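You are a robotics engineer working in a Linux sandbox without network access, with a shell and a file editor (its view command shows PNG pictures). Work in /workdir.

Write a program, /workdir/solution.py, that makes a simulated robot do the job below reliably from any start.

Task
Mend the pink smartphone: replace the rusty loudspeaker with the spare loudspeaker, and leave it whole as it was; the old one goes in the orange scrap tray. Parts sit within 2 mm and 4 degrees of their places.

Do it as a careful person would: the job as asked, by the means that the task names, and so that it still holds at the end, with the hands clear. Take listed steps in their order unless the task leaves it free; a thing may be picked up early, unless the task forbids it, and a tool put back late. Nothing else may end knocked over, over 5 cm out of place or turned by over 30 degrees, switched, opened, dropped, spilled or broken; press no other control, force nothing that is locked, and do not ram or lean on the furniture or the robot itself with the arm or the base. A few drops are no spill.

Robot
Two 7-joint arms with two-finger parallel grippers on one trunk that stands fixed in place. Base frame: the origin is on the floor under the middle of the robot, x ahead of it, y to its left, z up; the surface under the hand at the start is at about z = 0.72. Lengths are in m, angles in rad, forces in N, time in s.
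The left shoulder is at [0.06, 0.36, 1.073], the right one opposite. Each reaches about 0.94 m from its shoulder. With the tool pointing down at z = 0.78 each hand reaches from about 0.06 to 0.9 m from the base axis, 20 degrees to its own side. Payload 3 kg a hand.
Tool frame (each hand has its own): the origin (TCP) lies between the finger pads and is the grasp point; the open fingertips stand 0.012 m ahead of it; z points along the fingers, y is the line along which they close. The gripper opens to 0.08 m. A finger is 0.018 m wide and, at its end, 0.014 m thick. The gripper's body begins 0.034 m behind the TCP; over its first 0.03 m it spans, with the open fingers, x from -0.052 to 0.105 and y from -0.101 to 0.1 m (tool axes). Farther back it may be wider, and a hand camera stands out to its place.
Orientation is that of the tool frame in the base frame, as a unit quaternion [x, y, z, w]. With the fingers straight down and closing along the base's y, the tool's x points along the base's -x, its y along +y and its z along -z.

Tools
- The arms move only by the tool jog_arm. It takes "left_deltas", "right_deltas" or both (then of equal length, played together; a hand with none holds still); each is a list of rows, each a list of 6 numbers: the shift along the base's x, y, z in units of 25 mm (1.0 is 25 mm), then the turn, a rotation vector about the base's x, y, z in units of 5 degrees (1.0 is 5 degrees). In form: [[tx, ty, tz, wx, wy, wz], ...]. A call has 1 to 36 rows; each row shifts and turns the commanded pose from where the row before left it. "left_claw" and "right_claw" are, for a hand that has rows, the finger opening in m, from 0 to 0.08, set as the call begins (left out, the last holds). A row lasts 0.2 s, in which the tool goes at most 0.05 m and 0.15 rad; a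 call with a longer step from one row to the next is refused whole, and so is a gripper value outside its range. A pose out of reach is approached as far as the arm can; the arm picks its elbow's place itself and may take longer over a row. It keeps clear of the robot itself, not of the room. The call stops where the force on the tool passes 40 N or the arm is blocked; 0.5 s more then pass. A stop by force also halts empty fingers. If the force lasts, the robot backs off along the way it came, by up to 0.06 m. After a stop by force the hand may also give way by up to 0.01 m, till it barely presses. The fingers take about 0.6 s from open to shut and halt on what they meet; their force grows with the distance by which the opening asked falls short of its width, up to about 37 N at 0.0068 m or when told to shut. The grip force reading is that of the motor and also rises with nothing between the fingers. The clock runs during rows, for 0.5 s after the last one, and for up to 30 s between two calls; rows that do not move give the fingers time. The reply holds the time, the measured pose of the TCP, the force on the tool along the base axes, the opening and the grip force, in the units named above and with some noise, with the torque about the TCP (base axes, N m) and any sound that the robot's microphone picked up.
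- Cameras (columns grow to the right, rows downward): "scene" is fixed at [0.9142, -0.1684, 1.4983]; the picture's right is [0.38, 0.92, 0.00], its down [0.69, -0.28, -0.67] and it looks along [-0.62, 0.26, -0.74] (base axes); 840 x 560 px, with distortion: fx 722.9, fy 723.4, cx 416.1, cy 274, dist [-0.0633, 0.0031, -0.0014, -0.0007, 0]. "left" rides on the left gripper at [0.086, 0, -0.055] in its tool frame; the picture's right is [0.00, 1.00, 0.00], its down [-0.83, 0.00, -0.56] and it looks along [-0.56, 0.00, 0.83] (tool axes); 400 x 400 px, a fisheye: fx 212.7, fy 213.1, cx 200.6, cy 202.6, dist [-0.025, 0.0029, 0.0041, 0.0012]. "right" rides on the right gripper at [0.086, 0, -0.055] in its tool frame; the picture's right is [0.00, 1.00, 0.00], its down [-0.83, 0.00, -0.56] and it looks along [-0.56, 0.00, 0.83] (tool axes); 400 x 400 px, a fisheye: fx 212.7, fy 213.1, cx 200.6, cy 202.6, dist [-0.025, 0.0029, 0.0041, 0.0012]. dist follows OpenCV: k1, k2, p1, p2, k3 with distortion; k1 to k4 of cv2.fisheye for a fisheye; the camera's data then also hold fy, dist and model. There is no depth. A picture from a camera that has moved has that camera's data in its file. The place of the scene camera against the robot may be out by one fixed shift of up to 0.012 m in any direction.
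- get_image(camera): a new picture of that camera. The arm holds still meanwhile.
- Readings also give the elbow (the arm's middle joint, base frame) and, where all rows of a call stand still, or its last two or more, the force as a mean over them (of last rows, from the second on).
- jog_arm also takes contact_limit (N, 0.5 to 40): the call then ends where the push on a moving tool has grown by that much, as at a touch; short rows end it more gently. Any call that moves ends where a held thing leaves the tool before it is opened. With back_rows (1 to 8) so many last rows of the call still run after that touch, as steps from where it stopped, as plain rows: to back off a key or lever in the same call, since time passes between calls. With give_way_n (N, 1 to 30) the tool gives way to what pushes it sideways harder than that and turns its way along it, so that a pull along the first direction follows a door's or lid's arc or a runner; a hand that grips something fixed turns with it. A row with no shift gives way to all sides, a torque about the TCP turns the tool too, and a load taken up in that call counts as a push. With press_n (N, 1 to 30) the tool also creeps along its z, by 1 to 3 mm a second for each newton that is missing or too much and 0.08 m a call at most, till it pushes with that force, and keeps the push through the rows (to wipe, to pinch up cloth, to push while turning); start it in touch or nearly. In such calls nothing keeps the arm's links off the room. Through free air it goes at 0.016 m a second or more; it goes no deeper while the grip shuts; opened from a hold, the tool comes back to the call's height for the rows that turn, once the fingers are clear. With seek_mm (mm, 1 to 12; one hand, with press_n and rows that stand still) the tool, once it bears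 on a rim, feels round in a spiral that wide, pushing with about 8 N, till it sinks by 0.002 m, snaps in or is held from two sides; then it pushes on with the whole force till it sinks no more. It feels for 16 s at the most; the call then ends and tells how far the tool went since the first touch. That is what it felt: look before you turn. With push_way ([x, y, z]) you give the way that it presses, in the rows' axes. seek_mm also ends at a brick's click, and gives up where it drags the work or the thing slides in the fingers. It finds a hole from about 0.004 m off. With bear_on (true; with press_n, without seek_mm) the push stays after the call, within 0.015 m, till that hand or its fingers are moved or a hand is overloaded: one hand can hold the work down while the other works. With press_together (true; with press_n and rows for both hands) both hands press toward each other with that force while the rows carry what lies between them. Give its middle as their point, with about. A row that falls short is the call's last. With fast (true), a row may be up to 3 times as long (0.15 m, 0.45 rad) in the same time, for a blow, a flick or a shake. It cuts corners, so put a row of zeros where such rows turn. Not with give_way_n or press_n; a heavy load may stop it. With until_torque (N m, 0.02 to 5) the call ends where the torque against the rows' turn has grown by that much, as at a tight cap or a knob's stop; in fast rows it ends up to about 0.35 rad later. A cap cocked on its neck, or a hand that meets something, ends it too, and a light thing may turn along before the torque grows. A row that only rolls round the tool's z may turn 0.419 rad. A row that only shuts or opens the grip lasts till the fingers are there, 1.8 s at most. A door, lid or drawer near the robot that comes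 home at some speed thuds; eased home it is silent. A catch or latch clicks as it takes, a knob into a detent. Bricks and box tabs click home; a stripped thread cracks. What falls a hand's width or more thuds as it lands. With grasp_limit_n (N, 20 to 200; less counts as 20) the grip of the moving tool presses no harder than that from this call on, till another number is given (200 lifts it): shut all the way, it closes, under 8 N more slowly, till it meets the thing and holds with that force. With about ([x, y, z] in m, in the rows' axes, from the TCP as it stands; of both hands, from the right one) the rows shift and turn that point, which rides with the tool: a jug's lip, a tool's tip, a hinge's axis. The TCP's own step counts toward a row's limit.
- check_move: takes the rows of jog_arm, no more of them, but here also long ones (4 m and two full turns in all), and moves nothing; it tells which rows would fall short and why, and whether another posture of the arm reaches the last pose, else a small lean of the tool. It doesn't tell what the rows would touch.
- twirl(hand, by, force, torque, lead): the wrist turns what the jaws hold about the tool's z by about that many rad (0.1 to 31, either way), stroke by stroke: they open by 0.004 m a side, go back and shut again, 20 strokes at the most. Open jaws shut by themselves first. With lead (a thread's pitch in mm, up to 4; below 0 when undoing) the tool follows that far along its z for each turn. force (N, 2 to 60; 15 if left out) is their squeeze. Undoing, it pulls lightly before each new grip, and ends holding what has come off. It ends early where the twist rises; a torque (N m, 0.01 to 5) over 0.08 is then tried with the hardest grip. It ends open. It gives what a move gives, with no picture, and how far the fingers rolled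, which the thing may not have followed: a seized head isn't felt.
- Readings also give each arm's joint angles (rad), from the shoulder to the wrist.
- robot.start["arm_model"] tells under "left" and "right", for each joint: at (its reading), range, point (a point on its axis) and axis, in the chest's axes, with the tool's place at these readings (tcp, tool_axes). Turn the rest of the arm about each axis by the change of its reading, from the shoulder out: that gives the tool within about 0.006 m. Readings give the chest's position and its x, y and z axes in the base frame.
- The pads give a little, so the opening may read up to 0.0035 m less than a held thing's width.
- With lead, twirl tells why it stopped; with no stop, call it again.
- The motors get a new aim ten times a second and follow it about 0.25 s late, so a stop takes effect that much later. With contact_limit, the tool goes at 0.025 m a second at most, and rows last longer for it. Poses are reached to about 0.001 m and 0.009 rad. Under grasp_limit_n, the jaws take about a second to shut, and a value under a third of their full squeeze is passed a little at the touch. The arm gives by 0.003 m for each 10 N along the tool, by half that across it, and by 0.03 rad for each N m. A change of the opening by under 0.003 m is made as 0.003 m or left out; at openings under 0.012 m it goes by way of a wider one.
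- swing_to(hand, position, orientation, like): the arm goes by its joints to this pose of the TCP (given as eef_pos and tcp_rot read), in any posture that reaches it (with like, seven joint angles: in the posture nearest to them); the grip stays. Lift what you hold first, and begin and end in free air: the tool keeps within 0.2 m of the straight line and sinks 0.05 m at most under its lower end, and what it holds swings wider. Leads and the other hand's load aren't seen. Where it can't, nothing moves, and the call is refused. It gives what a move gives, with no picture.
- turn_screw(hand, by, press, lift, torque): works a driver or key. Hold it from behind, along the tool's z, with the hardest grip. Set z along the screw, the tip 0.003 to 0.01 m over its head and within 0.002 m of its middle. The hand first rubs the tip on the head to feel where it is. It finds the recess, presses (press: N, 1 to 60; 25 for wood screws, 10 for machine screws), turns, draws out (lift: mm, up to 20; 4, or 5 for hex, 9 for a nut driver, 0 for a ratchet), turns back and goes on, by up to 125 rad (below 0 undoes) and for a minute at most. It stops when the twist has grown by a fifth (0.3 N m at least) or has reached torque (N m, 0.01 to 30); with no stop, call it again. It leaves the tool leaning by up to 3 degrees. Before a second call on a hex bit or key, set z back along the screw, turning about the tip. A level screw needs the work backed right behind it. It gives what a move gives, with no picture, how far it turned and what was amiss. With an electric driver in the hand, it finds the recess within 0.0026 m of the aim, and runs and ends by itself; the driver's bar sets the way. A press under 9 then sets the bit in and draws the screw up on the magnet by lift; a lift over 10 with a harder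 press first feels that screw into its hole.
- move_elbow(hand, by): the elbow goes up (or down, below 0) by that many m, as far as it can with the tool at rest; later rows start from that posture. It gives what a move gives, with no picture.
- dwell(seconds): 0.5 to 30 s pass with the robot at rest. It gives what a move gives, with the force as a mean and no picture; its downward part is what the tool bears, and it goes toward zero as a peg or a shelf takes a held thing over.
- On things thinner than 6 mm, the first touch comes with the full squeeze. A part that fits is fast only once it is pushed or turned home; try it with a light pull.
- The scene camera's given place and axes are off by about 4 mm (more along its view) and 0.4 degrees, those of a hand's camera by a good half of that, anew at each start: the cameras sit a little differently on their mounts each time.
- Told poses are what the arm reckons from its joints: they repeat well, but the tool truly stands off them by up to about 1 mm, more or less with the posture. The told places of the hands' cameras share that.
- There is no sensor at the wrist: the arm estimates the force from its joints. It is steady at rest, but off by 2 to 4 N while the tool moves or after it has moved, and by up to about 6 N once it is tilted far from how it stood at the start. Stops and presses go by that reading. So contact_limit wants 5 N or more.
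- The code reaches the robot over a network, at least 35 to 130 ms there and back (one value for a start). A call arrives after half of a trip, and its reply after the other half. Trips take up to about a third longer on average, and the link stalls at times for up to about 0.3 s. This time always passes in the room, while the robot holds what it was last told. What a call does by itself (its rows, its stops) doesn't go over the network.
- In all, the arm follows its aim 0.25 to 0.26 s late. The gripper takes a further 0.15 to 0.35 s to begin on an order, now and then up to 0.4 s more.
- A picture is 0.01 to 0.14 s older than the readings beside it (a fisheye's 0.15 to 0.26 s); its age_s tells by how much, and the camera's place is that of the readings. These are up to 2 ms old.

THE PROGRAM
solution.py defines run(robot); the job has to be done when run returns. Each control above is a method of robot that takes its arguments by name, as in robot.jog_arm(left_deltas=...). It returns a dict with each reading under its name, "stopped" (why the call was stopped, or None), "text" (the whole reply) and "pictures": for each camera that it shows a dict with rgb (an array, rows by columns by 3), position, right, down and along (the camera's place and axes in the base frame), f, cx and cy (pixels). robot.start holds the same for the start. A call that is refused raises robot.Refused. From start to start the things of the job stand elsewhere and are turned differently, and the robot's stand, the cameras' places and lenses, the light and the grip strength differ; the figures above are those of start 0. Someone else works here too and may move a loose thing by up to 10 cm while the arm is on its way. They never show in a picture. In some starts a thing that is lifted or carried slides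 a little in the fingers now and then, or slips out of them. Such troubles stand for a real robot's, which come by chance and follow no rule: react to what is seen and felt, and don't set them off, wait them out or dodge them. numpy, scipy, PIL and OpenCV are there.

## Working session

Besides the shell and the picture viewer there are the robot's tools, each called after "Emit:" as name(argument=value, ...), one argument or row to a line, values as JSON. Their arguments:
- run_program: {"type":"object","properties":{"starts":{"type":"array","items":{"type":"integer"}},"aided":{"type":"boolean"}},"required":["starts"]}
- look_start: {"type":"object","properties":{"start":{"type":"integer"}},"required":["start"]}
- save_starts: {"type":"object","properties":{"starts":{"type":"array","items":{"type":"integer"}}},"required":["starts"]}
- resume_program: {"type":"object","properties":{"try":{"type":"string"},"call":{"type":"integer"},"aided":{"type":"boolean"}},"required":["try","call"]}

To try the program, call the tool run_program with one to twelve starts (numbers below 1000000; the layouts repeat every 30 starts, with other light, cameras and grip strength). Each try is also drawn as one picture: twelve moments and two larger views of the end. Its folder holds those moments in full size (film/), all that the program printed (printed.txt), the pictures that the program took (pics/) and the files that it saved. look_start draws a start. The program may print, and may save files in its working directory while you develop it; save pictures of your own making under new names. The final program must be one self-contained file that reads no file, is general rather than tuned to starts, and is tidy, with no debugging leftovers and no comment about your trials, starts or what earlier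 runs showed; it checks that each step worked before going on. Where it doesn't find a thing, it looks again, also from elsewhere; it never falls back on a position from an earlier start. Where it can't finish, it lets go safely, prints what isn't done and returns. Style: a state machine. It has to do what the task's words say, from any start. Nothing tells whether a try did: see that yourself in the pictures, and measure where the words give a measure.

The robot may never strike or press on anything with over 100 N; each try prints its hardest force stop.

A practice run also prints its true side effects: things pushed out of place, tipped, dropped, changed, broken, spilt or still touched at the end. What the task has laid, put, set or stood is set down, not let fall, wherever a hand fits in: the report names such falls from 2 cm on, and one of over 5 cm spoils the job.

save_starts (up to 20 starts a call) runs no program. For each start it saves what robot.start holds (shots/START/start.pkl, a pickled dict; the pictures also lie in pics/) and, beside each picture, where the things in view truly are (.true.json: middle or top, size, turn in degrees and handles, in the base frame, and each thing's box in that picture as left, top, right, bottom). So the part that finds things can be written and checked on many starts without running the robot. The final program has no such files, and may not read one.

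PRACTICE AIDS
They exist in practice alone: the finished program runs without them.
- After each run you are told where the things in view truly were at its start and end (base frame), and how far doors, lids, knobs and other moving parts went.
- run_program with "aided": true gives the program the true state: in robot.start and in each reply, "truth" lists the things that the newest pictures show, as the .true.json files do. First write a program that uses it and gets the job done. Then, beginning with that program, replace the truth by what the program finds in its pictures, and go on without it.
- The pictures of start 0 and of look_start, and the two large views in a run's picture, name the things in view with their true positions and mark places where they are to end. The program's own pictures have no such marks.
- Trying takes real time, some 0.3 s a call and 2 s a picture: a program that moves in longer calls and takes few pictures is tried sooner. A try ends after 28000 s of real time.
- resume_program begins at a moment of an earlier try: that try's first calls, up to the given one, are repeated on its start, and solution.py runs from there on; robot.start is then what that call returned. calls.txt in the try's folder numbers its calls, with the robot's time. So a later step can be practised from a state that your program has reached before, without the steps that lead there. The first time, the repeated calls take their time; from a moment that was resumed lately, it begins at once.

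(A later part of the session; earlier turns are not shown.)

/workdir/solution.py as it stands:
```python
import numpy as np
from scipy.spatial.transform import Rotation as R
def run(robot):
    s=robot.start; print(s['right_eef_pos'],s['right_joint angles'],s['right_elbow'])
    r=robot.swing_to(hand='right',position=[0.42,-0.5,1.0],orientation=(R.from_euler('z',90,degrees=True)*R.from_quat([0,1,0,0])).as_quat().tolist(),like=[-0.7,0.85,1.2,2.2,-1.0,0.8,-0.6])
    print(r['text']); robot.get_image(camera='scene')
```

```bash
cd /workdir && ls && wc -l src/main.py && sed -n 1,420p src/main.py
```

```text
__pycache__
dev
pics
runs
shots
solution.py
src
start0
927 src/main.py
"""Mend the pink phone: cover off, rusty loudspeaker to the scrap tray, spare in, cover on.

The job is a state machine (see Job.states). Things are found with the hand cameras, which
are first calibrated on the phone. One hand steadies the phone's holder while the other
pulls a piece out of its clips. Each step is checked by sight, by the finger gap and by the
sound of the clips; a step that fails leads to a state that looks again and recovers.

Poses are 4 x 4 matrices in metres. A thing's origin is the middle of its underside. A
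hand's origin is its TCP; its z points up the fingers and its x away from its camera.
"""
import re
from collections import Counter, namedtuple

import cv2
import numpy as np
from numpy.linalg import inv, norm
from scipy.optimize import least_squares
from scipy.spatial.transform import Rotation

MM = 0.001
BENCH = 0.72


class Setback(Exception):
    """A step did not work; the state machine decides what to do about it."""


# ---------------------------------------------------------------- geometry

def frame(position=(0, 0, 0), yaw=0.0, pitch=0.0, roll=0.0):
    pose = np.eye(4)
    pose[:3, :3] = Rotation.from_euler("ZYX", [yaw, pitch, roll], degrees=True).as_matrix()
    pose[:3, 3] = position
    return pose


def twist(six):
    """The pose made of a shift and a rotation vector."""
    pose = frame(six[:3])
    pose[:3, :3] = Rotation.from_rotvec(six[3:]).as_matrix()
    return pose


def apply(pose, points):
    return np.asarray(points) @ pose[:3, :3].T + pose[:3, 3]


def raised(pose, by):
    return frame((0, 0, by)) @ pose


def at_height(pose, z):
    return raised(pose, z - pose[2, 3])


def wrap(degrees):
    return (degrees + 180) % 360 - 180


def angles_of(pose):
    """Yaw, pitch and roll in degrees."""
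    return Rotation.from_matrix(pose[:3, :3]).as_euler("ZYX", degrees=True)


def yaw_of(pose):
    return angles_of(pose)[0]


def levelled(pose):
    return frame(pose[:3, 3], yaw_of(pose))


def facing(pose, yaw):
    """The pose or its half turn, whichever is nearer to this yaw."""
    return pose if abs(wrap(yaw_of(pose) - yaw)) <= 90 else pose @ frame(yaw=180)


def near(a, b, distance, degrees):
    between = inv(a) @ b
    return (norm(between[:3, 3]) < distance
            and np.degrees(Rotation.from_matrix(between[:3, :3]).magnitude()) < degrees)


def blocked(eye, points, boxes):
    """Which points are hidden from the eye by the boxes (pairs of corners in mm)."""
    hidden = np.zeros(points.shape[:-1], bool)
    for low, high in np.array(boxes, float).reshape(-1, 2, 3) * MM:
        a, b = ((corner - eye) / (points - eye + 1e-12) for corner in (low, high))
        enter, leave = np.minimum(a, b).max(-1), np.maximum(a, b).min(-1)
        hidden |= (enter < leave) & (enter < 1) & (leave > 0)
    return hidden


# ---------------------------------------------------------------- what the things look like

BLACK, GREY, STEEL, WHITE = (50, 50, 53), (130, 130, 132), (170, 170, 170), (205, 205, 220)
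WOOD, DULL, GOLD, BROWN = (200, 175, 105), (170, 150, 100), (175, 140, 50), (80, 60, 53)
PINK, ORANGE, RUST, BLUE, NAVY = (205, 115, 155), (190, 85, 35), (160, 90, 55), (80, 140, 215), (62, 80, 115)
OPPONENT = np.array([[0.2, 0.2, 0.2], [1.0, -1.0, 0.0], [0.35, 0.35, -0.7]], np.float32).T


class Face:
    """The outline of a block or a printed patch (mm); `key` weighs RGB so that it stands out."""

    def __init__(self, x, y, z, key, corner=1.5, spacing=1.5):
        self.z, self.key = np.array(z) * MM, np.array(key, np.float32)
        rims = []
        for axis, (ends, span) in enumerate(((x, y), (y, x))):
            count = max(3, int((span[1] - span[0] - 2 * corner) / spacing) + 1)
            for end, sign in zip(ends, (-1, 1)):
                rim = np.zeros((count, 6))
                rim[:, axis], rim[:, 3 + axis] = end * MM, sign
                rim[:, 1 - axis] = np.linspace(span[0] + corner, span[1] - corner, count) * MM
                rims.append(rim)
        self.points, self.normals = np.hsplit(np.vstack(rims), 2)


class Thing:
    """A rough painting from above to search for, and faces to measure the pose by (mm).

    `likeness` is the least match with the painting that is worth a closer look. `shades` are
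    boxes that hide parts of the last face, `dark_spot` tells the two ends apart and `blue_spot`
    tells the thing from its like. A loose thing may lie at any height and tilt; `roll_noise`
    (degrees) is how poorly its tilt about x can be told. Other things stand flat on the bench.
    """

    def __init__(self, name, top, grain, paint, likeness, faces,
                 shades=(), dark_spot=None, blue_spot=None, roll_noise=None):
        self.name, self.top, self.grain, self.likeness = name, top * MM, grain * MM, likeness
        self.faces, self.shades, self.dark_spot, self.blue_spot = faces, shades, dark_spot, blue_spot
        self.roll_noise, self.loose = roll_noise, roll_noise is not None
        (_, half_x), (_, half_y), ground = paint[0]
        self.radius = np.hypot(half_x, half_y) * MM
        x, y = np.meshgrid(*(np.arange(-(h // grain), h // grain + 1) * grain for h in (half_x, half_y)))
        picture = np.full((*x.shape, 3), ground, np.float32)
        for (x0, x1), (y0, y1), colour in paint[1:]:
            share = (np.clip(np.minimum(x - x0, x1 - x) / grain + 0.5, 0, 1)
                     * np.clip(np.minimum(y - y0, y1 - y) / grain + 0.5, 0, 1))
            picture += (colour - picture) * share[..., None]
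        self.template = cv2.GaussianBlur(picture, (0, 0), 0.8) @ OPPONENT


BRIGHT_KEY, BLUE_KEY, PINK_KEY = (0.33, 0.33, 0.33), (0, 0, 1), (1, -1.5, 0.5)
RUST_KEY, ORANGE_KEY, NAVY_KEY = (1, -0.4, -0.6), (1, -1.1, 0), (-0.7, -0.3, 0.4)

PLATE = Face((-42, 42), (-95, 95), (3.1, 12), NAVY_KEY, 7, 2)
ON_PLATE = [((-31.5, -68, 28), (31.5, 68, 42)), ((-17, -81, 12), (17, 81, 34)), ((-9, -99, 15), (9, -80, 36))]
HOLDER_PAINT = [((-54, 54), (-107, 107), WOOD), ((-38, 38), (-87, 87), NAVY), ((-15, 15), (-78, 78), STEEL)]
COVER_PAINT = [((-30, 30), (-66, 66), PINK), ((9, 23), (45, 59), BLACK)]
INNARDS_PAINT = [((-29, 29), (-65, 65), BLACK), ((-24, 24), (-36, 25), GOLD),
                 ((-21.5, 15), (-33, 22), WHITE), ((-19, 16), (31, 48), STEEL)]
GRILLE, LABEL, CONTACTS = ((-22, -4), (-7.5, 7.5)), ((1.7, 9.9), (-7.5, 7.5)), ((16.6, 19.4), (0.6, 7.4))
SPEAKER_PAINT = [((-25, 25), (-10, 10), DULL), ((-25, 25), (-10, 10), BLACK), (*CONTACTS, GOLD)]
PRINT = (5.5, 5.5)

CLOSED_PHONE = Thing("phone", 38, 3, HOLDER_PAINT + COVER_PAINT, 0.42,
                     [Face((-30.1, 30.1), (-65.8, 65.8), (34.3, 40.8), PINK_KEY, 9, 2), PLATE],
                     ON_PLATE, dark_spot=(16, 52, 41))
OPEN_PHONE = Thing("phone", 36, 3, HOLDER_PAINT + INNARDS_PAINT, 0.42, [PLATE], ON_PLATE)
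TRAY = Thing("scrap tray", 20, 3, [((-67, 67), (-57, 57), WOOD), ((-54, 54), (-44, 44), ORANGE)], 0.42,
             [Face((-55, 55), (-45, 45), (1, 22.6), ORANGE_KEY, 8, 3)])
COVER = Thing("back cover", 7, 2, [((-39, 39), (-75, 75), DULL)] + COVER_PAINT, 0.45,
              [Face((-30.1, 30.1), (-65.8, 65.8), (0.3, 6.8), PINK_KEY, 9, 2)], dark_spot=(16, 52, 7), roll_noise=2)
SPARE = Thing("spare loudspeaker", 5.5, 1.25, SPEAKER_PAINT + [(*GRILLE, GREY), (*LABEL, BLUE)], 0.66,
              [Face(*GRILLE, PRINT, BRIGHT_KEY), Face(*LABEL, PRINT, BLUE_KEY), Face(*CONTACTS, PRINT, RUST_KEY, 1.2)],
              blue_spot=(5.8, 0, 5.5), roll_noise=9)
RUSTY = Thing("rusty loudspeaker", 5.5, 1.25, SPEAKER_PAINT + [(*GRILLE, RUST), ((-17, -9), (-3, 3), BROWN)], 0.66,
              [Face(*GRILLE, PRINT, RUST_KEY), Face(*CONTACTS, PRINT, RUST_KEY, 1.2)], roll_noise=9)

# How a piece of the phone is handled. It is gripped across its x, which is `width` long.
# `seat` is its pose in the holder and `end` the end of the holder's y from which it is worked.
# `brace` is where the other hand steadies the holder; the hands lean apart to clear each other.
Handling = namedtuple("Handling", "width length seat end lean brace")
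SPEAKER_HANDLING = Handling(0.050, 0.020, frame((0, -0.050, 0.034)), -1, 0, frame((0, 0.042, 0.0285), -90, -20))
HANDLING = {SPARE: SPEAKER_HANDLING, RUSTY: SPEAKER_HANDLING,
            COVER: Handling(0.060, 0.132, frame((0, 0, 0.034)), 1, -20, frame((0, -0.068, 0.0285), 90, -20))}


# ---------------------------------------------------------------- vision

class Shot:
    """A hand camera's picture. `mount` corrects the camera's told place."""

    def __init__(self, picture, hand_pose, gap, mount):
        self.lens, self.hand_pose, self.mount = picture, hand_pose, mount
        self.rgb = cv2.GaussianBlur(picture["rgb"].astype(np.float32), (0, 0), 0.9)
        self.told = frame(picture["position"])
        axes = np.column_stack([picture[axis] for axis in ("right", "down", "along")])
        self.told[:3, :3] = Rotation.from_matrix(axes).as_matrix()
        inner = gap / MM / 2 - 3
        self.gripper = [((-12, inner, -16), (12, inner + 24, 60)), ((-12, -inner - 24, -16), (12, -inner, 60)),
                        ((-12, -100, 19), (12, 100, 90))]

    @property
    def pose(self):
        return self.told @ twist(self.mount)

    @property
    def eye(self):
        return self.pose[:3, 3]

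    def project(self, points):
        lens = self.lens
        local = apply(inv(self.pose), points)
        across = np.hypot(local[..., 0], local[..., 1]) + 1e-12
        angle = np.arctan2(across, local[..., 2])
        scale = angle * np.polyval([*lens["dist"][::-1], 1], angle ** 2) / across
        return local[..., :2] * scale[..., None] * (lens["f"], lens["fy"]) + (lens["cx"], lens["cy"])

    def sees(self, points):
        pixels = self.project(points)
        height, width = self.rgb.shape[:2]
        inside = ((pixels > 4) & (pixels < (width - 5, height - 5))).all(-1)
        inside &= norm(pixels - (self.lens["cx"], self.lens["cy"]), axis=-1) < 0.52 * width
        to_hand = inv(self.hand_pose)
        return inside & ~blocked(apply(to_hand, self.eye), apply(to_hand, points), self.gripper)

    def sample(self, pixels):
        return cv2.remap(self.rgb, pixels.astype(np.float32), None, cv2.INTER_LINEAR,
                         borderMode=cv2.BORDER_REPLICATE)

    def top_view(self, plane, radius, grain):
        """The picture laid on the plane's x and y: points, their colours, and which are in view."""
        span = np.arange(-int(radius / grain), int(radius / grain) + 1) * grain
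        points = apply(plane, np.stack(np.broadcast_arrays(span, span[:, None], 0), -1))
        return points, self.sample(self.project(points)), self.sees(points)


def match(shots, thing, centre, radius, levels, count=1):
    """Level poses within the radius where the pictures are most like the thing's painting."""
    hits = []
    for level in levels:
        plane = frame((*centre[:2], level))
        views = [shot.top_view(raised(plane, thing.top), radius + thing.radius, thing.grain) for shot in shots]
        witnesses = sum(seen.astype(np.float32) for _, _, seen in views)
        if not witnesses.any():
            continue
        colours = sum(colours * seen[..., None] for _, colours, seen in views) / np.maximum(witnesses, 1)[..., None]
        colours[witnesses == 0] = np.median(colours[witnesses > 0], axis=0)
        view, middle = colours @ OPPONENT, len(colours) // 2
        for yaw in range(0, 360, 8):
            turn = cv2.getRotationMatrix2D((middle, middle), yaw, 1)
            turned = cv2.warpAffine(view, turn, view.shape[:2], borderMode=cv2.BORDER_REPLICATE)
            scores = cv2.matchTemplate(turned, thing.template, cv2.TM_CCOEFF_NORMED)
            for _ in range(count):
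                _, score, _, spot = cv2.minMaxLoc(scores)
                shift = (np.array(spot) - np.array(scores.shape[::-1]) // 2) * thing.grain
                if score > thing.likeness and norm(shift) < radius:
                    hits.append((score, plane @ frame(yaw=yaw) @ frame((*shift, 0))))
                cv2.circle(scores, spot, int(thing.radius / thing.grain), -1, -1)
    best = []
    for _, pose in sorted(hits, key=lambda hit: -hit[0]):
        if len(best) < count and all(norm((pose - other)[:2, 3]) > thing.radius for other in best):
            best.append(pose)
    return best


def find_edges(shot, thing, pose, reach):
    """Rows of: outline point, the pixel of the edge near it, outward direction, weight."""
    eye = apply(inv(pose), shot.eye)
    steps = np.arange(-reach - 1, reach + 1.1, 0.5)
    found = [np.zeros((0, 8))]
    for face in thing.faces:
        points = face.points.copy()
        wall_in_view = ((eye - points) * face.normals).sum(1) > 0
        points[:, 2] = np.where(wall_in_view, *face.z)
        seen = shot.sees(apply(pose, points))
        if face is thing.faces[-1]:
            seen &= ~blocked(eye, points, thing.shades)
        if not seen.any():
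            continue
        points, normals = points[seen], face.normals[seen]
        pixels = shot.project(apply(pose, points))
        along = shot.project(apply(pose, points + np.cross((0, 0, MM), normals))) - pixels
        along /= norm(along, axis=1, keepdims=True)
        outward = along @ ((0, 1), (-1, 0))
        line = pixels[:, None] + steps[:, None] * outward[:, None]
        profile = sum(shot.sample(line + k * along[:, None]) for k in (-1.5, 0, 1.5)) @ face.key / 3
        fall, offsets = profile[:, :-4] - profile[:, 4:], steps[2:-2]
        peak = (fall * (1 - 0.4 * (offsets / reach) ** 2))[:, 1:-1].argmax(1) + 1
        before, at, after = (fall[np.arange(len(peak)), peak + k] for k in (-1, 0, 1))
        between = np.clip(0.5 * (after - before) / np.maximum(2 * at - before - after, 1e-3), -1, 1)
        pixels = pixels + (offsets[peak] + 0.5 * between)[:, None] * outward
        found.append(np.column_stack([points, pixels, outward, np.clip((at - 4) / 8, 0, 1)]))
    return np.vstack(found)


def misses(shot, pose, edges):
    return ((shot.project(apply(pose, edges[:, :3])) - edges[:, 3:5]) * edges[:, 5:7]).sum(1)


LEVEL, FREE = [0, 1, 5], [0, 1, 2, 3, 4, 5]


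def fit(shots, thing, pose, axes=LEVEL, reaches=(12, 6, 3), calibrate=False):
    """Move the pose along these of its own axes till its outline lies on the pictures' edges.

    Gives the pose and the share of the outline that was met. With `calibrate`, the mount
    of the shots' camera is fitted too, in place.
    """
    mount = shots[0].mount
    stiffness = np.r_[np.array([20, 20, 20, 2, 2, 2])[axes], [150] * 6 * calibrate]

    def posed(values):
        if calibrate:
            mount[:] = values[-6:]
        six = np.zeros(6)
        six[axes] = values[:len(axes)]
        return pose @ twist(six)

    def residuals(values):
        trial = posed(values)
        return np.concatenate([misses(s, trial, e) * e[:, 7] for s, e in zip(shots, edges)] + [values * stiffness])

    for reach in reaches:
        edges = [find_edges(shot, thing, pose, reach) for shot in shots]
        if sum(map(len, edges)) < 12:
            return pose, 0.0
        start = np.r_[np.zeros(len(axes)), mount[:6 * calibrate]]
        pose = posed(least_squares(residuals, start, loss="cauchy", f_scale=reach / 6, x_scale="jac", max_nfev=25).x)
    met = [(abs(misses(s, pose, e)) < 1) & (e[:, 7] > 0.5) for s, e in zip(shots, edges)]
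    return pose, np.concatenate(met).mean()


def colour_at(shots, pose, spot):
    """The mean colour round a point of a thing; white where no picture shows it."""
    patch = apply(pose, (np.array([[(x, y, 0) for x in (-2, 0, 2)] for y in (-4, -2, 0, 2, 4)]) + spot) * MM)
    colours = [shot.sample(shot.project(patch)).mean((0, 1)) for shot in shots if shot.sees(patch).all()]
    return np.mean(colours or [(255, 255, 255)], axis=0)


def right_way_round(shots, thing, pose):
    """The pose or its half turn, whichever puts the thing's dark spot on the darker place."""
    return min((pose, pose @ frame(yaw=180)), key=lambda trial: colour_at(shots, trial, thing.dark_spot).sum())


def fit_loose(shots, thing, pose):
    """Fit a thing that may lie tilted; a tilt too small to tell counts as none."""
    pose, _ = fit(shots, thing, pose, FREE)
    yaw, pitch, roll = angles_of(pose)
    tilted = {3: abs(roll) > thing.roll_noise, 4: abs(pitch) > 2.5}
    pose = frame(pose[:3, 3], yaw, pitch * tilted[4], roll * tilted[3])
    pose, quality = fit(shots, thing, pose, [axis for axis in FREE if tilted.get(axis, True)], (3,))
    return at_height(pose, max(pose[2, 3], BENCH)), quality


def locate(shots, thing, guess):
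    """The thing's pose in close pictures of the place of a guess, or None if it is not there."""
    levels = BENCH + (np.arange(0.002, 0.045, 0.008) if thing.loose else np.zeros(1))
    for start in match(shots, thing, guess[:2, 3], thing.radius + 0.04, levels, 2) + [guess]:
        pose, quality = (fit_loose if thing.loose else fit)(shots, thing, start)
        if thing.blue_spot:
            red, green, blue = colour_at(shots, pose, thing.blue_spot)
            quality *= blue - red > 0.09 * (red + green + blue)
        if quality > 0.65:
            return right_way_round(shots, thing, pose) if thing.dark_spot else pose
    return None


def bare_spot(shot, holder):
    """The nearest place beyond the holder's end where the cover and fingers fit on bare wood."""
    grain = 0.004
    points, colours, seen = shot.top_view(holder, 0.5, grain)
    brightness = colours.sum(-1) + 1
    tint = colours / brightness[..., None]
    x, y = np.moveaxis(apply(inv(holder), points)[..., :2], -1, 0)
    wood = np.median(tint[seen & (np.hypot(x, y) < 0.25)], axis=0)
    edges = cv2.morphologyEx(np.log(brightness), cv2.MORPH_GRADIENT, np.ones((3, 3)))
    bare = seen & (norm(tint - wood, axis=-1) < 0.08) & (edges < 0.3)
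    footprint = np.ones((int(0.18 / grain), int(0.13 / grain)), np.uint8)
    fits = cv2.erode(bare.astype(np.uint8), footprint, borderValue=0) > 0
    if not fits.any():
        raise Setback("no bare place on the bench for the cover")
    effort = np.where(fits, abs(y - 0.2) + 3 * abs(x), np.inf)
    return frame(points.reshape(-1, 3)[effort.argmin()], yaw_of(holder))


# ---------------------------------------------------------------- motion

FLIP = np.diag([-1.0, 1.0, -1.0, 1.0])
ROW_UNITS = np.array([0.025] * 3 + [np.radians(5)] * 3)
ELBOW_OUT = [-0.7, 0.85, 1.2, 2.2, -1.0, 0.8, -0.6]
GRIP_HEIGHT = 0.0145            # of the TCP over the underside of a piece
CARRY_HEIGHT = BENCH + 0.046    # of a carried piece: just over the phone
CLEAR_HEIGHT = BENCH + 0.08     # of the TCP when the hand is out of the work's way

Load = namedtuple("Load", "piece in_hand origin")


class World:
    """The robot's latest readings, where things were last known, and what sits in its clips."""

    def __init__(self, robot):
        self.robot, self.readings = robot, dict(robot.start)
        self.places = {}
        self.clipped = {COVER, RUSTY}
        self.at_work_on = None

    def call(self, control, **arguments):
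        try:
            reply = getattr(self.robot, control)(**arguments)
        except self.robot.Refused as refusal:
            raise Setback(f"{control} was refused: {refusal}") from None
        self.readings.update(reply)
        for sound in re.findall(r"pop|snap", " ".join(re.findall(r"heard:.*", reply["text"]))):
            (self.clipped.add if sound == "snap" else self.clipped.discard)(self.at_work_on)
        return reply


class Hand:
    """One arm. Moves start from the measured pose, so a stop leaves nothing to keep track of."""

    def __init__(self, world, name):
        self.world, self.name = world, name
        self.side = 1 if name == "left" else -1
        self.easy_yaw = -90 * self.side
        self.mount = np.zeros(6)
        self.load = None
        self.strain = 0.0
        self.parked = False
```

```bash
cd /workdir && sed -n 420,1000p src/main.py
```

```text
        self.parked = False

    def read(self, key):
        return self.world.readings[f"{self.name}_{key}"]

    @property
    def pose(self):
        pose = frame(self.read("eef_pos"))
        pose[:3, :3] = Rotation.from_quat(self.read("tcp_rot")).as_matrix()
        return pose @ FLIP

    @property
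    def height(self):
        return self.read("eef_pos")[2]

    def grips(self, piece):
        return abs(self.read("finger_gap") - HANDLING[piece].width) < 0.004 and self.read("gripper_force") > 8

    def angles(self, pose):
        """Yaw, pitch and roll, with the yaw taken within the wrist's range."""
        yaw, pitch, roll = angles_of(pose)
        return np.array([wrap(yaw + 60 * self.side) - 60 * self.side, pitch, roll])

    def jog(self, rows, **options):
        """Play rows of shifts (m) and turns (rad). False if the arm was stopped."""
        rows, stopped = (np.array(rows) / ROW_UNITS).tolist(), None
        while rows and not stopped:
            stopped = self.world.call("jog_arm", **{f"{self.name}_deltas": rows[:36]}, **options)["stopped"]
            rows = rows[36:]
        if self.load:
            piece = self.load.piece
            self.world.places[piece.name] = self.pose @ self.load.in_hand
            if not self.grips(piece):
                self.load = None
                raise Setback(f"the {piece.name} slipped out of the fingers")
        return not stopped

    def rise(self, by):
        count = int(abs(by) / 0.004) + 1
        return self.jog([[0, 0, by / count, 0, 0, 0]] * count)

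    def move(self, goal, stride=0.04, rest=0, **options):
        """Go straight to a pose, at most `stride` a row. False if the arm was stopped."""
        shift = (goal - self.pose)[:3, 3]
        start, end = self.angles(self.pose), self.angles(goal)
        count = int(max(norm(shift) / stride, abs(end - start).sum() / 8)) + 1
        turns = Rotation.from_euler("ZYX", np.linspace(start, end, count + 1), degrees=True)
        rows = np.hstack([np.tile(shift / count, (count, 1)), (turns[1:] * turns[:-1].inv()).as_rotvec()])
        return self.jog(np.vstack([rows, np.zeros((rest, 6))]), **options)

    def travel(self, goal, stride=0.04):
        """Go to a pose in free air, rising first and sinking last, and come to rest there."""
        top = max(self.height, goal[2, 3])
        for waypoint in (at_height(self.pose, top), at_height(goal, top)):
            if not near(self.pose, waypoint, 0.006, 3) and not near(goal, waypoint, 0.006, 3):
                if not self.move(waypoint, stride):
                    raise Setback(f"the {self.name} arm was stopped on its way")
        if not (self.move(goal, stride, rest=2) and near(self.pose, goal, 0.008, 4)):
            raise Setback(f"the {self.name} hand did not get to its place")

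    def align(self, goal):
        """Go to a pose close by and take out what the arm falls short."""
        self.travel(goal, 0.01)
        for _ in range(2):
            if not near(self.pose, goal, 0.0005, 0.3):
                self.move(goal, rest=1)

    def lower(self, goal):
        """Go straight down to a pose's height, gently. Gives how far above it a touch came."""
        if not self.move(at_height(self.pose, goal[2, 3]), 0.004, rest=1, contact_limit=12):
            self.rise(0.001)
        return self.height - goal[2, 3]

    def push(self, force, depth, until=lambda: False):
        """Push down in small steps to a force, or till `until` holds. False if nothing was met."""
        free, aim, floor = self.read("force")[2], self.height, self.height - depth
        while self.read("force")[2] - free < force and self.height > floor and not until():
            aim -= 0.0015
            if not self.rise(-0.0015):
                aim = self.height
                break
        self.strain = self.height - aim
        return self.height > floor

    def pull(self, until):
        """Pull up in small steps till `until` holds, or the work itself begins to lift."""
        start = aim = self.height
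        while not until() and self.height < start + 0.008 and aim < start + 0.026:
            aim += 0.002
            if not self.rise(0.002):
                return
        self.strain = 0.0 if until() else start - aim

    def ease(self):
        """Take the force off after a push or a pull."""
        strain, self.strain = self.strain, 0.0
        if abs(strain) > 0.001:
            self.rise(strain - 0.0005)

    def set_fingers(self, opening):
        self.jog(np.zeros((6, 6)), **{f"{self.name}_claw": opening})

    def lift_to(self, z):
        if self.height < z - 0.005:
            self.move(at_height(self.pose, z), 0.02)

    def back_out(self):
        """Open and leave backwards from under what the other hand holds."""
        self.rise(0.004)
        self.set_fingers(0.08)
        for back, up in ((0.03, 0.02), (0.1, 0.1)):
            self.move(frame(-back * levelled(self.pose)[:3, 0] + (0, 0, up)) @ self.pose, back / 3)

    def swing(self, goal):
        self.lift_to(BENCH + 0.18)
        tool = goal @ FLIP
        reply = self.world.call("swing_to", hand=self.name, position=tool[:3, 3].tolist(), like=ELBOW_OUT,
                                orientation=Rotation.from_matrix(tool[:3, :3]).as_quat().tolist())
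        if reply["stopped"]:
            raise Setback(f"the {self.name} arm was stopped in a swing")

    def stand_by(self, place):
        """Wait above and beside a place, with the elbow out of the other arm's way."""
        self.parked = False
        self.swing(frame((place[0], place[1] + 0.24 * self.side, BENCH + 0.2), self.easy_yaw))

    def park(self):
        if not self.parked:
            self.swing(frame((0.42, 0.5 * self.side, BENCH + 0.28), self.easy_yaw))
            self.parked = True

    def look(self):
        picture = self.world.call("get_image", camera=self.name)["pictures"][self.name]
        return Shot(picture, self.pose, self.read("finger_gap"), self.mount)

    def look_from(self, pose):
        self.travel(pose)
        return self.look()

    def holding_at(self, pose):
        """The hand's pose that puts what it holds at this pose."""
        if not self.load:
            raise Setback(f"the {self.name} hand is empty")
        return pose @ inv(self.load.in_hand)

    def carry_over(self, pose):
        """Bring what is held to just above a pose, no higher than need be."""
        goal = self.holding_at(pose)
        height = max(CARRY_HEIGHT, self.load.origin[2, 3] + 0.012, pose[2, 3] + 0.012)
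        self.travel(raised(goal, height - pose[2, 3]), 0.02)

    def release(self):
        """Open just wide enough and go straight up."""
        piece, self.load = self.load.piece, None
        self.set_fingers(HANDLING[piece].width + 0.009)
        self.lift_to(CLEAR_HEIGHT)

    def set_down(self, pose):
        self.carry_over(pose)
        self.lower(self.holding_at(pose))
        self.release()


# ---------------------------------------------------------------- the job

class Job:
    def __init__(self, robot):
        self.world = World(robot)
        self.places = self.world.places
        self.hands = [Hand(self.world, "right"), Hand(self.world, "left")]
        self.spot = None
        self.state = next(iter(STATES))
        self.visits = Counter()

    def run(self):
        try:
            while self.state and self.visits[self.state] < MOST_VISITS:
                action, thing, after_success, after_setback = STATES[self.state]
                self.visits[self.state] += 1
                self.world.at_work_on = thing
                try:
                    action(self, thing)
                    self.state = after_success
                except Setback as setback:
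                    print(f"{self.state}: {setback}")
                    self.let_go()
                    self.state = after_setback
        finally:
            if self.state:
                print(f"Not done: '{self.state}' and the steps after it.")
                self.let_go()
                self.clear_hands()
            else:
                print("Done: the spare is in, the cover is on and the rusty loudspeaker lies in the tray.")

    def let_go(self):
        """Take the force off, put back what is held and lift the hands from the work."""
        for hand in sorted(self.hands, key=lambda hand: hand.load is None):
            try:
                hand.ease()
                if hand.load and hand.load.piece in self.world.clipped:
                    hand.release()
                elif hand.load:
                    hand.set_down(hand.load.origin)
            except Setback as setback:
                print(f"letting go: {setback}")
                if hand.load:
                    hand.lower(at_height(hand.pose, BENCH + GRIP_HEIGHT))
                    hand.release()
            hand.lift_to(CLEAR_HEIGHT)

    # ------------------------------------------------------------ which hand

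    @property
    def phone(self):
        return CLOSED_PHONE if COVER in self.world.clipped else OPEN_PHONE

    @property
    def holder(self):
        return self.places[self.phone.name]

    def hand_for(self, piece):
        """The hand on the side of the phone's end from which this piece is worked."""
        return self.hands[int(HANDLING[piece].end * self.holder[1, 1] > 0)]

    def other(self, hand):
        return self.hands[hand is self.hands[0]]

    def bring(self, hand):
        """Have this hand, and only this one, over the work."""
        self.other(hand).park()
        if hand.parked:
            hand.stand_by(self.holder[:2, 3])
        return hand

    # ------------------------------------------------------------ finding things

    def guesses(self, hand, thing):
        """Where the thing may be: its last place, around there, then anywhere on the bench."""
        vantages = [((x, y * hand.side), 0.25, 0.3) for x, y in VANTAGES]
        if thing.name in self.places:
            yield self.places[thing.name]
            vantages.insert(0, (self.places[thing.name][:2, 3], 0.15, 0.17))
        for place, height, radius in vantages:
            shot = hand.look_from(frame((*place, BENCH + height), 0, 10))
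            yield from match([shot], thing, place, radius, [BENCH + 0.015 * thing.loose], 2)

    def measure(self, hand, thing, guess):
        """The thing's pose from two close looks at a guess, or None if it is not there."""
        above = at_height(levelled(guess), max(CLEAR_HEIGHT, guess[2, 3] + thing.top + 0.06))
        view = facing(above @ frame(yaw=90), hand.easy_yaw)
        try:
            shots = [hand.look_from(view @ frame((ahead, 0, 0))) for ahead in (0.07, 0.0)]
        except Setback as setback:
            print(f"looking for the {thing.name}: {setback}")
            return None
        return locate(shots, thing, guess)

    def find(self, hand, thing):
        if not hand.load and hand.read("finger_gap") < 0.075:
            hand.lift_to(CLEAR_HEIGHT)
            hand.set_fingers(0.08)
        for guess in self.guesses(hand, thing):
            pose = self.measure(hand, thing, guess)
            if pose is not None and not near(facing(pose, yaw_of(guess)), guess, 0.04, 30):
                pose = self.measure(hand, thing, pose)
            if pose is not None:
                if not (thing.loose or thing.dark_spot) and thing.name in self.places:
                    pose = facing(pose, yaw_of(self.places[thing.name]))
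                self.places[thing.name] = pose
                return pose
        raise Setback(f"the {thing.name} is nowhere to be seen")

    def confirm(self, hand, thing, pose):
        """The pose, refined on a last look before the hand comes down on it."""
        seen, quality = fit([hand.look()], thing, pose, reaches=(8, 4, 3))
        if quality < 0.45 or not near(seen, pose, 0.005, 6):
            raise Setback(f"the {thing.name} is no longer where it was")
        return seen

    # ------------------------------------------------------------ taking hold

    def take(self, hand, piece, pose, lean=0, along=0.0):
        """Come down on a piece, `along` its y from its middle, and close the fingers on it."""
        handling = HANDLING[piece]

        def grip_on(pose):
            grip = pose @ frame((0, along, 0), -90 * handling.end)
            if abs(hand.angles(grip)[0] - hand.easy_yaw) > 150:
                grip = grip @ frame(yaw=180)
            yaw, _, roll = angles_of(grip)
            return frame(grip[:3, 3], yaw, 0, np.clip(roll, -20, 20)) @ frame((lean / 10000, 0, GRIP_HEIGHT), 0, lean)

        hand.travel(raised(grip_on(pose), 0.025))
        pose = self.confirm(hand, piece, pose)
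        hand.set_fingers(handling.width + 0.012)
        hand.align(raised(grip_on(pose), 0.01))
        if hand.lower(grip_on(pose)) > 0.004:
            raise Setback(f"something is in the fingers' way at the {piece.name}")
        hand.set_fingers(0.0)
        if not hand.grips(piece):
            hand.set_fingers(handling.width + 0.012)
            raise Setback(f"the fingers missed the {piece.name}")
        in_hand = inv(grip_on(pose)) @ pose
        in_hand[[0, 2], 3] = (inv(hand.pose) @ pose)[[0, 2], 3]
        hand.load = Load(piece, in_hand, pose)

    def steady_holder(self, hand, brace):
        """Bear on the holder's plate with open fingers, one on each side of the phone."""
        hand.travel(at_height(self.find(hand, self.phone) @ brace, CLEAR_HEIGHT))
        self.confirm(hand, self.phone, self.holder)
        hand.set_fingers(0.068)
        hand.align(raised(self.holder @ brace, 0.02))
        if hand.lower(raised(self.holder @ brace, 0.002)) > 0.002:
            raise Setback("something is in the way on the holder")
        if not hand.push(min(12 + 6 * self.visits[self.state], 30), 0.006):
            raise Setback("the holder is not under the fingers")

    # ------------------------------------------------------------ the states' actions

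    def find_phone(self, phone):
        """A first, rough pose: the camera is not calibrated yet."""
        hand = self.hands[0]
        self.hands[1].park()
        hand.parked = False
        for guess in self.guesses(hand, phone):
            shot = hand.look_from(frame((*guess[:2, 3], BENCH + 0.13)))
            for start in match([shot], phone, guess[:2, 3], 0.05, [BENCH]):
                pose, quality = fit([shot], phone, start, FREE)
                if quality > 0.6:
                    self.places[phone.name] = at_height(levelled(pose), BENCH)
                    return
        raise Setback("the phone is nowhere to be seen")

    def calibrate(self, phone):
        """Fit each camera's mount to views of the phone with the wrist turned three ways."""
        for hand in self.hands:
            self.bring(hand)
            views = [frame((*self.holder[:2, 3], BENCH + 0.11), hand.easy_yaw * turn) for turn in (-0.8, 0, 1)]
            views.append(views[-1] @ frame((0.09, 0, -0.02)))
            shots = [hand.look_from(view) for view in views]
            pose, quality = fit(shots, phone, self.holder, reaches=(14, 10, 6, 3, 3), calibrate=True)
            if quality < 0.85:
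                hand.mount[:] = 0
                raise Setback(f"the {hand.name} camera's views of the phone do not agree")
            self.places[phone.name] = right_way_round(shots, phone, pose)

    def find_room(self, cover):
        hand = self.bring(self.hand_for(cover))
        beyond = apply(self.holder, (0, 0.15 + 0.04 * self.visits[self.state], 0.27))
        self.spot = bare_spot(hand.look_from(frame(beyond, 0, 10)), self.holder)

    def unclip(self, piece):
        """Pull a piece straight up out of its clips while the other hand steadies the holder."""
        if piece not in self.world.clipped:
            return
        handling, hand = HANDLING[piece], self.hand_for(piece)
        helper = self.other(hand)
        for each in sorted(self.hands, key=lambda each: each.parked):
            each.stand_by(self.holder[:2, 3])
        self.steady_holder(helper, handling.brace)
        self.take(hand, piece, self.holder @ handling.seat, handling.lean)
        hand.pull(lambda: piece not in self.world.clipped)
        if piece in self.world.clipped:
            raise Setback(f"the {piece.name} did not come out of its clips")
        hand.carry_over(hand.load.origin)
        helper.ease()
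        helper.back_out()
        helper.park()

    def lay_down(self, cover):
        self.hand_for(cover).set_down(self.spot)

    def check_laid(self, cover):
        pose = self.find(self.bring(self.hand_for(cover)), cover)
        if not near(pose, at_height(levelled(pose), BENCH), 0.003, 2):
            raise Setback("the cover does not lie flat on the bench")

    def find_tray(self, tray):
        self.find(self.bring(self.hand_for(COVER)), tray)

    def scrap(self, speaker):
        hand = self.hand_for(speaker)
        for _ in range(3):
            held = angles_of(hand.pose)[0] - 90
            floor = raised(facing(self.places[TRAY.name], held), 0.004)
            hand.carry_over(floor)
            try:
                self.confirm(hand, TRAY, self.places[TRAY.name])
            except Setback:
                self.find(hand, TRAY)
            else:
                hand.set_down(floor)
                return
        raise Setback("the tray does not stay in one place")

    def check_scrapped(self, speaker):
        hand = self.bring(self.hand_for(speaker))
        pose, tray = self.find(hand, speaker), self.find(hand, TRAY)
        if (abs((inv(tray) @ pose)[:3, 3]) > (0.045, 0.035, 0.012)).any():
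            raise Setback(f"the {speaker.name} is not in the tray")

    def measure_holder(self, piece):
        self.find(self.bring(self.hand_for(piece)), self.phone)

    def fetch(self, piece):
        """Pick up a loose piece wherever it lies, taking it elsewhere along if the fingers found no room."""
        if piece in self.world.clipped:
            raise Setback(f"the {piece.name} sits in its clips")
        hand = self.bring(self.hand_for(piece))
        pose = self.find(hand, piece)
        self.take(hand, piece, pose)

    def bring_to_seat(self, piece):
        self.hand_for(piece).carry_over(self.holder @ HANDLING[piece].seat)

    def line_up(self, piece):
        """From over the seat, see that the holder is where it was."""
        self.places[self.phone.name] = self.confirm(self.hand_for(piece), self.phone, self.holder)

    def insert(self, piece):
        """See how the piece lies in the fingers, and push it into its seat."""
        hand = self.hand_for(piece)
        axes = FREE if piece is COVER else [1]
        held, quality = fit([hand.look()], piece, hand.pose @ hand.load.in_hand, axes, (10, 5, 3))
        if quality < 0.5:
            raise Setback(f"the {piece.name} has slid in the fingers")
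        hand.load = hand.load._replace(in_hand=inv(hand.pose) @ held)
        hand.align(hand.holding_at(raised(self.holder @ HANDLING[piece].seat, 0.005)))
        hand.push(30, 0.008, lambda: piece in self.world.clipped)
        hand.ease()
        hand.release()

    def press_home(self, piece):
        """Unless a piece has snapped in, see that it lies on its seat and press it with the fingertips."""
        def home():
            return piece in self.world.clipped

        if home():
            return
        hand = self.hand_for(piece)
        pose, seat = self.find(hand, piece), self.holder @ HANDLING[piece].seat
        if not near(pose, raised(seat, 0.001), 0.004, 4):
            raise Setback(f"the {piece.name} does not lie on its seat")
        hand.set_fingers(0.0)
        for along in (0, 0.003, -0.003):
            tips = facing(levelled(pose) @ frame((0, along, 0), 90), hand.easy_yaw)
            hand.align(at_height(tips, seat[2, 3] + piece.top + 0.018))
            hand.push(34, 0.008, home)
            hand.ease()
            hand.rise(0.008)
            if home():
                return
        raise Setback(f"the {piece.name} did not snap in")

    def inspect(self, piece):
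        hand = self.bring(self.hand_for(piece))
        seat = self.find(hand, self.phone) @ HANDLING[piece].seat
        if not near(self.find(hand, piece), seat, 0.004, 5):
            raise Setback(f"the {piece.name} is not seen in its seat")

    def clear_hands(self, _=None):
        for hand in sorted(self.hands, key=lambda hand: -hand.height):
            hand.park()


VANTAGES = [(0.49, 0.12), (0.49, -0.12), (0.38, 0.25), (0.6, 0.25), (0.38, -0.05), (0.62, -0.05)]
MOST_VISITS = 8

# state: (action, its thing, the next state, the state after a setback)
STATES = {
    "find the phone": (Job.find_phone, CLOSED_PHONE, "calibrate", "find the phone"),
    "calibrate": (Job.calibrate, CLOSED_PHONE, "find room", "find the phone"),
    "find room": (Job.find_room, COVER, "unclip the cover", "find room"),

    "unclip the cover": (Job.unclip, COVER, "lay the cover down", "unclip the cover"),
    "lay the cover down": (Job.lay_down, COVER, "check the laid cover", "check the laid cover"),
    "check the laid cover": (Job.check_laid, COVER, "find the tray", "regain the cover"),
    "regain the cover": (Job.fetch, COVER, "lay the cover down", "unclip the cover"),

    "find the tray": (Job.find_tray, TRAY, "unclip the rusty one", "find the tray"),
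    "unclip the rusty one": (Job.unclip, RUSTY, "scrap the rusty one", "unclip the rusty one"),
    "scrap the rusty one": (Job.scrap, RUSTY, "check the tray", "check the tray"),
    "check the tray": (Job.check_scrapped, RUSTY, "measure for the spare", "regain the rusty one"),
    "regain the rusty one": (Job.fetch, RUSTY, "scrap the rusty one", "unclip the rusty one"),

    "measure for the spare": (Job.measure_holder, SPARE, "fetch the spare", "measure for the spare"),
    "fetch the spare": (Job.fetch, SPARE, "bring the spare", "press the spare"),
    "bring the spare": (Job.bring_to_seat, SPARE, "line the spare up", "fetch the spare"),
    "line the spare up": (Job.line_up, SPARE, "insert the spare", "measure for the spare"),
    "insert the spare": (Job.insert, SPARE, "press the spare", "press the spare"),
    "press the spare": (Job.press_home, SPARE, "inspect the spare", "fetch the spare"),
    "inspect the spare": (Job.inspect, SPARE, "measure for the cover", "inspect the spare"),

    "measure for the cover": (Job.measure_holder, COVER, "fetch the cover", "measure for the cover"),
    "fetch the cover": (Job.fetch, COVER, "bring the cover", "press the cover"),
    "bring the cover": (Job.bring_to_seat, COVER, "line the cover up", "fetch the cover"),
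    "line the cover up": (Job.line_up, COVER, "insert the cover", "measure for the cover"),
    "insert the cover": (Job.insert, COVER, "press the cover", "press the cover"),
    "press the cover": (Job.press_home, COVER, "inspect the cover", "fetch the cover"),
    "inspect the cover": (Job.inspect, COVER, "clear the hands", "inspect the cover"),

    "clear the hands": (Job.clear_hands, None, None, "clear the hands"),
}


def run(robot):
    Job(robot).run()
```

```bash
cd /workdir && cat dev/trace.py dev/build.sh dev/h2.py; ls runs 2>/dev/null | tail -30; ls -d */ 
```

```text
# ======================= dev instrumentation =======================
def _instrument():
    import sys, pickle, time, functools
    g = globals(); T = {'n': 0, 'job': None, 'truth': {}}
    np.set_printoptions(suppress=True, linewidth=200)
    def P(p):
        e = Rotation.from_matrix(p[:3, :3]).as_euler('ZYX', degrees=True)
        return f"({p[0,3]*1e3:.1f} {p[1,3]*1e3:.1f} {p[2,3]*1e3:.1f}|{e[0]:.1f} {e[1]:.1f} {e[2]:.1f})"
    NAMES = {'back cover': 'pink back cover', 'phone': 'pink back cover', 'scrap tray': 'orange scrap tray'}
    def tr(thing):
        for k, t in T['truth'].items():
            if k == NAMES.get(thing.name, thing.name) or (thing.name.startswith('rusty') and 'loudspeaker' in k and 'spare' not in k and 'rest' not in k):
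                return f" truth {t['centre']} {t.get('yaw', 0) + 90} t{t.get('tilt')}"
        return ''
    def log(*a):
        j = T['job']; print(f"[{T['n']} {j.world.readings['time']:.0f}s]", *a)
    call = World.call
    def call2(self, control, **kw):
        r = call(self, control, **kw); T['n'] += 1
        for t in r.get('truth') or []:
            if 'centre' in t: T['truth'][t['name']] = t
        ex = [l[:140] for l in r['text'].split('\n') if l and not l.startswith(('left', 'right', 'chest', 'time', 'stops so far'))]
        if control != 'get_image' and ex: log('   !', control, [k for k in kw if k.endswith('deltas')], ex)
        return r
    World.call = call2
    look = Hand.look
    def look2(self):
        s = look(self); s.n = T['n']
        pickle.dump(dict(pic=s.lens, pose=s.hand_pose, gap=self.read('finger_gap'), mount=self.mount.copy(), state=T['job'].state, truth=dict(T['truth']),
                         places=dict(T['job'].places), in_hand=self.load.in_hand if self.load else None), open(f"s{T['n']:03d}.pkl", 'wb'))
        return s
    Hand.look = look2
    fit0 = g['fit']
    def fit2(shots, thing, pose, axes=LEVEL, *a, **k):
        p, q = fit0(shots, thing, pose, axes, *a, **k)
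        log('  fit', thing.name, [s.n for s in shots], ''.join(map(str, axes)), P(p), 'd', P(inv(pose) @ p), f'q={q:.2f}' + tr(thing), (shots[0].mount * 1e3).round(1) if k.get('calibrate') else '')
        return p, q
    g['fit'] = fit2
    spot0 = g['bare_spot']
    def spot2(s, h):
        p = spot0(s, h); log('  spot', P(inv(h) @ p)); return p
    g['bare_spot'] = spot2
    def wrap_hand(name):
        f = getattr(Hand, name)
        def w(self, *a, **k):
            r = f(self, *a, **k)
            goal = 'err ' + P(inv(a[0]) @ self.pose) if a and isinstance(a[0], np.ndarray) and a[0].shape == (4, 4) else ''
            log('  ', self.name, name, P(self.pose), goal, 'F', self.read('force'), 'gap', self.read('finger_gap'), r if r is not None else '', np.round(self.read('joint angles'), 1) if name in ('push', 'swing') else '')
            return r
        setattr(Hand, name, w)
    for n in g.get('TRACE', ('lower', 'push', 'align')): wrap_hand(n)
    init = Job.__init__
    def init2(self, robot): init(self, robot); T['job'] = self
    Job.__init__ = init2
    def named(n, f):
        def w(job, thing): log('==', n, f'cpu {time.process_time():.0f}'); return f(job, thing)
        return w
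    for n, (f, *rest) in list(STATES.items()): STATES[n] = (named(n, f), *rest)
    run0 = g['run']
    def run2(robot):
        out = sys.stdout; sys.stdout = open('log.txt', 'w', buffering=1)
        try: run0(robot)
        finally:
            sys.stdout = out
            print(''.join(l for l in open('log.txt') if not l.startswith('[')), end='')
    g['run'] = run2
_instrument()
#!/bin/sh
cd /workdir; cat src/main.py "$@" dev/trace.py > solution.py; python3 -m py_compile solution.py && echo built
import sys,pickle,glob,os; sys.path.insert(0,'/workdir/src')
from main import *
np.set_printoptions(suppress=True,linewidth=200)
THINGS=dict(closed=CLOSED_PHONE,open=OPEN_PHONE,tray=TRAY,cover=COVER,spare=SPARE,rusty=RUSTY)
def rundir(r): return r if '/' in r else glob.glob(f'/workdir/runs/{r}*')[0]
def shot(run,n):
    d=pickle.load(open(f'{rundir(run)}/s{n:03d}.pkl','rb')); s=Shot(d['pic'],d['pose'],d['gap'],d['mount']); s.d=d; s.n=n; s.truth=d['truth']; return s
def P(p):
    e=Rotation.from_matrix(p[:3,:3]).as_euler('ZYX',degrees=True); return f"({p[0,3]*1e3:.1f} {p[1,3]*1e3:.1f} {p[2,3]*1e3:.1f}|{e[0]:.1f} {e[1]:.1f} {e[2]:.1f})"
def draw(s,thing=None,pose=None,scale=1,reach=3):
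    im=cv2.resize(s.lens['rgb'],None,fx=scale,fy=scale,interpolation=cv2.INTER_CUBIC).copy()
    if thing:
        e=find_edges(s,thing,pose,reach); m=misses(s,pose,e) if len(e) else []
        for r,mi in zip(e,m):
            p=(s.project(apply(pose,r[:3]))+.5)*scale-.5
            cv2.circle(im,(int(round(p[0])),int(round(p[1]))),1,(0,255,0) if abs(mi)<1 and r[7]>.5 else (255,0,0),-1)
    cv2.putText(im,str(s.n),(4,14),0,.5,(0,255,255)); return im
def sheet(ims,cols,f='/workdir/dev/m.png'):
    ims=list(ims)
    while len(ims)%cols: ims.append(np.zeros_like(ims[0]))
    cv2.imwrite(f,np.vstack([np.hstack(ims[i:i+cols]) for i in range(0,len(ims),cols)])[...,::-1])
def old_shot(run,name):
    d=pickle.load(open(f'{run}/{name}.pkl','rb')); L=d['last']; mounts,_=pickle.load(open(run+'/cal.pk','rb'))
    h=min(('left','right'),key=lambda h:norm(np.array(L[h+'_eef_pos'])-d['pic']['position']))
    T=frame(L[h+'_eef_pos']); T[:3,:3]=Rotation.from_quat(L[h+'_tcp_rot']).as_matrix()
    s=Shot(d['pic'],T@FLIP,L[h+'_finger_gap'],mounts[h]); s.truth={t['name']:t for t in d['truth'] or [] if 'centre' in t}; s.n=name; return s
OLD_RUNS=['/workdir/runs/013_start9']+sorted(glob.glob('/workdir/runs/014_*'))
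if __name__=='__main__':
    sc=float(sys.argv[2]); sheet([draw(shot(sys.argv[1],int(n)),scale=sc) for n in sys.argv[4:]],int(sys.argv[3]))
005_start0
006_start0
007_start1
007_start13
007_start2
007_start30
007_start6
007_start60
008_start2
009_start2
010_start2
011_start2
013_start0
013_start9
014_start0
014_start11
014_start13
014_start16
014_start34
014_start6
015_start11
016_start11
017_start0
018_start1
018_start3
018_start4
018_start5
018_start7
018_start8
019_start5
__pycache__/
dev/
pics/
runs/
shots/
src/
start0/
```

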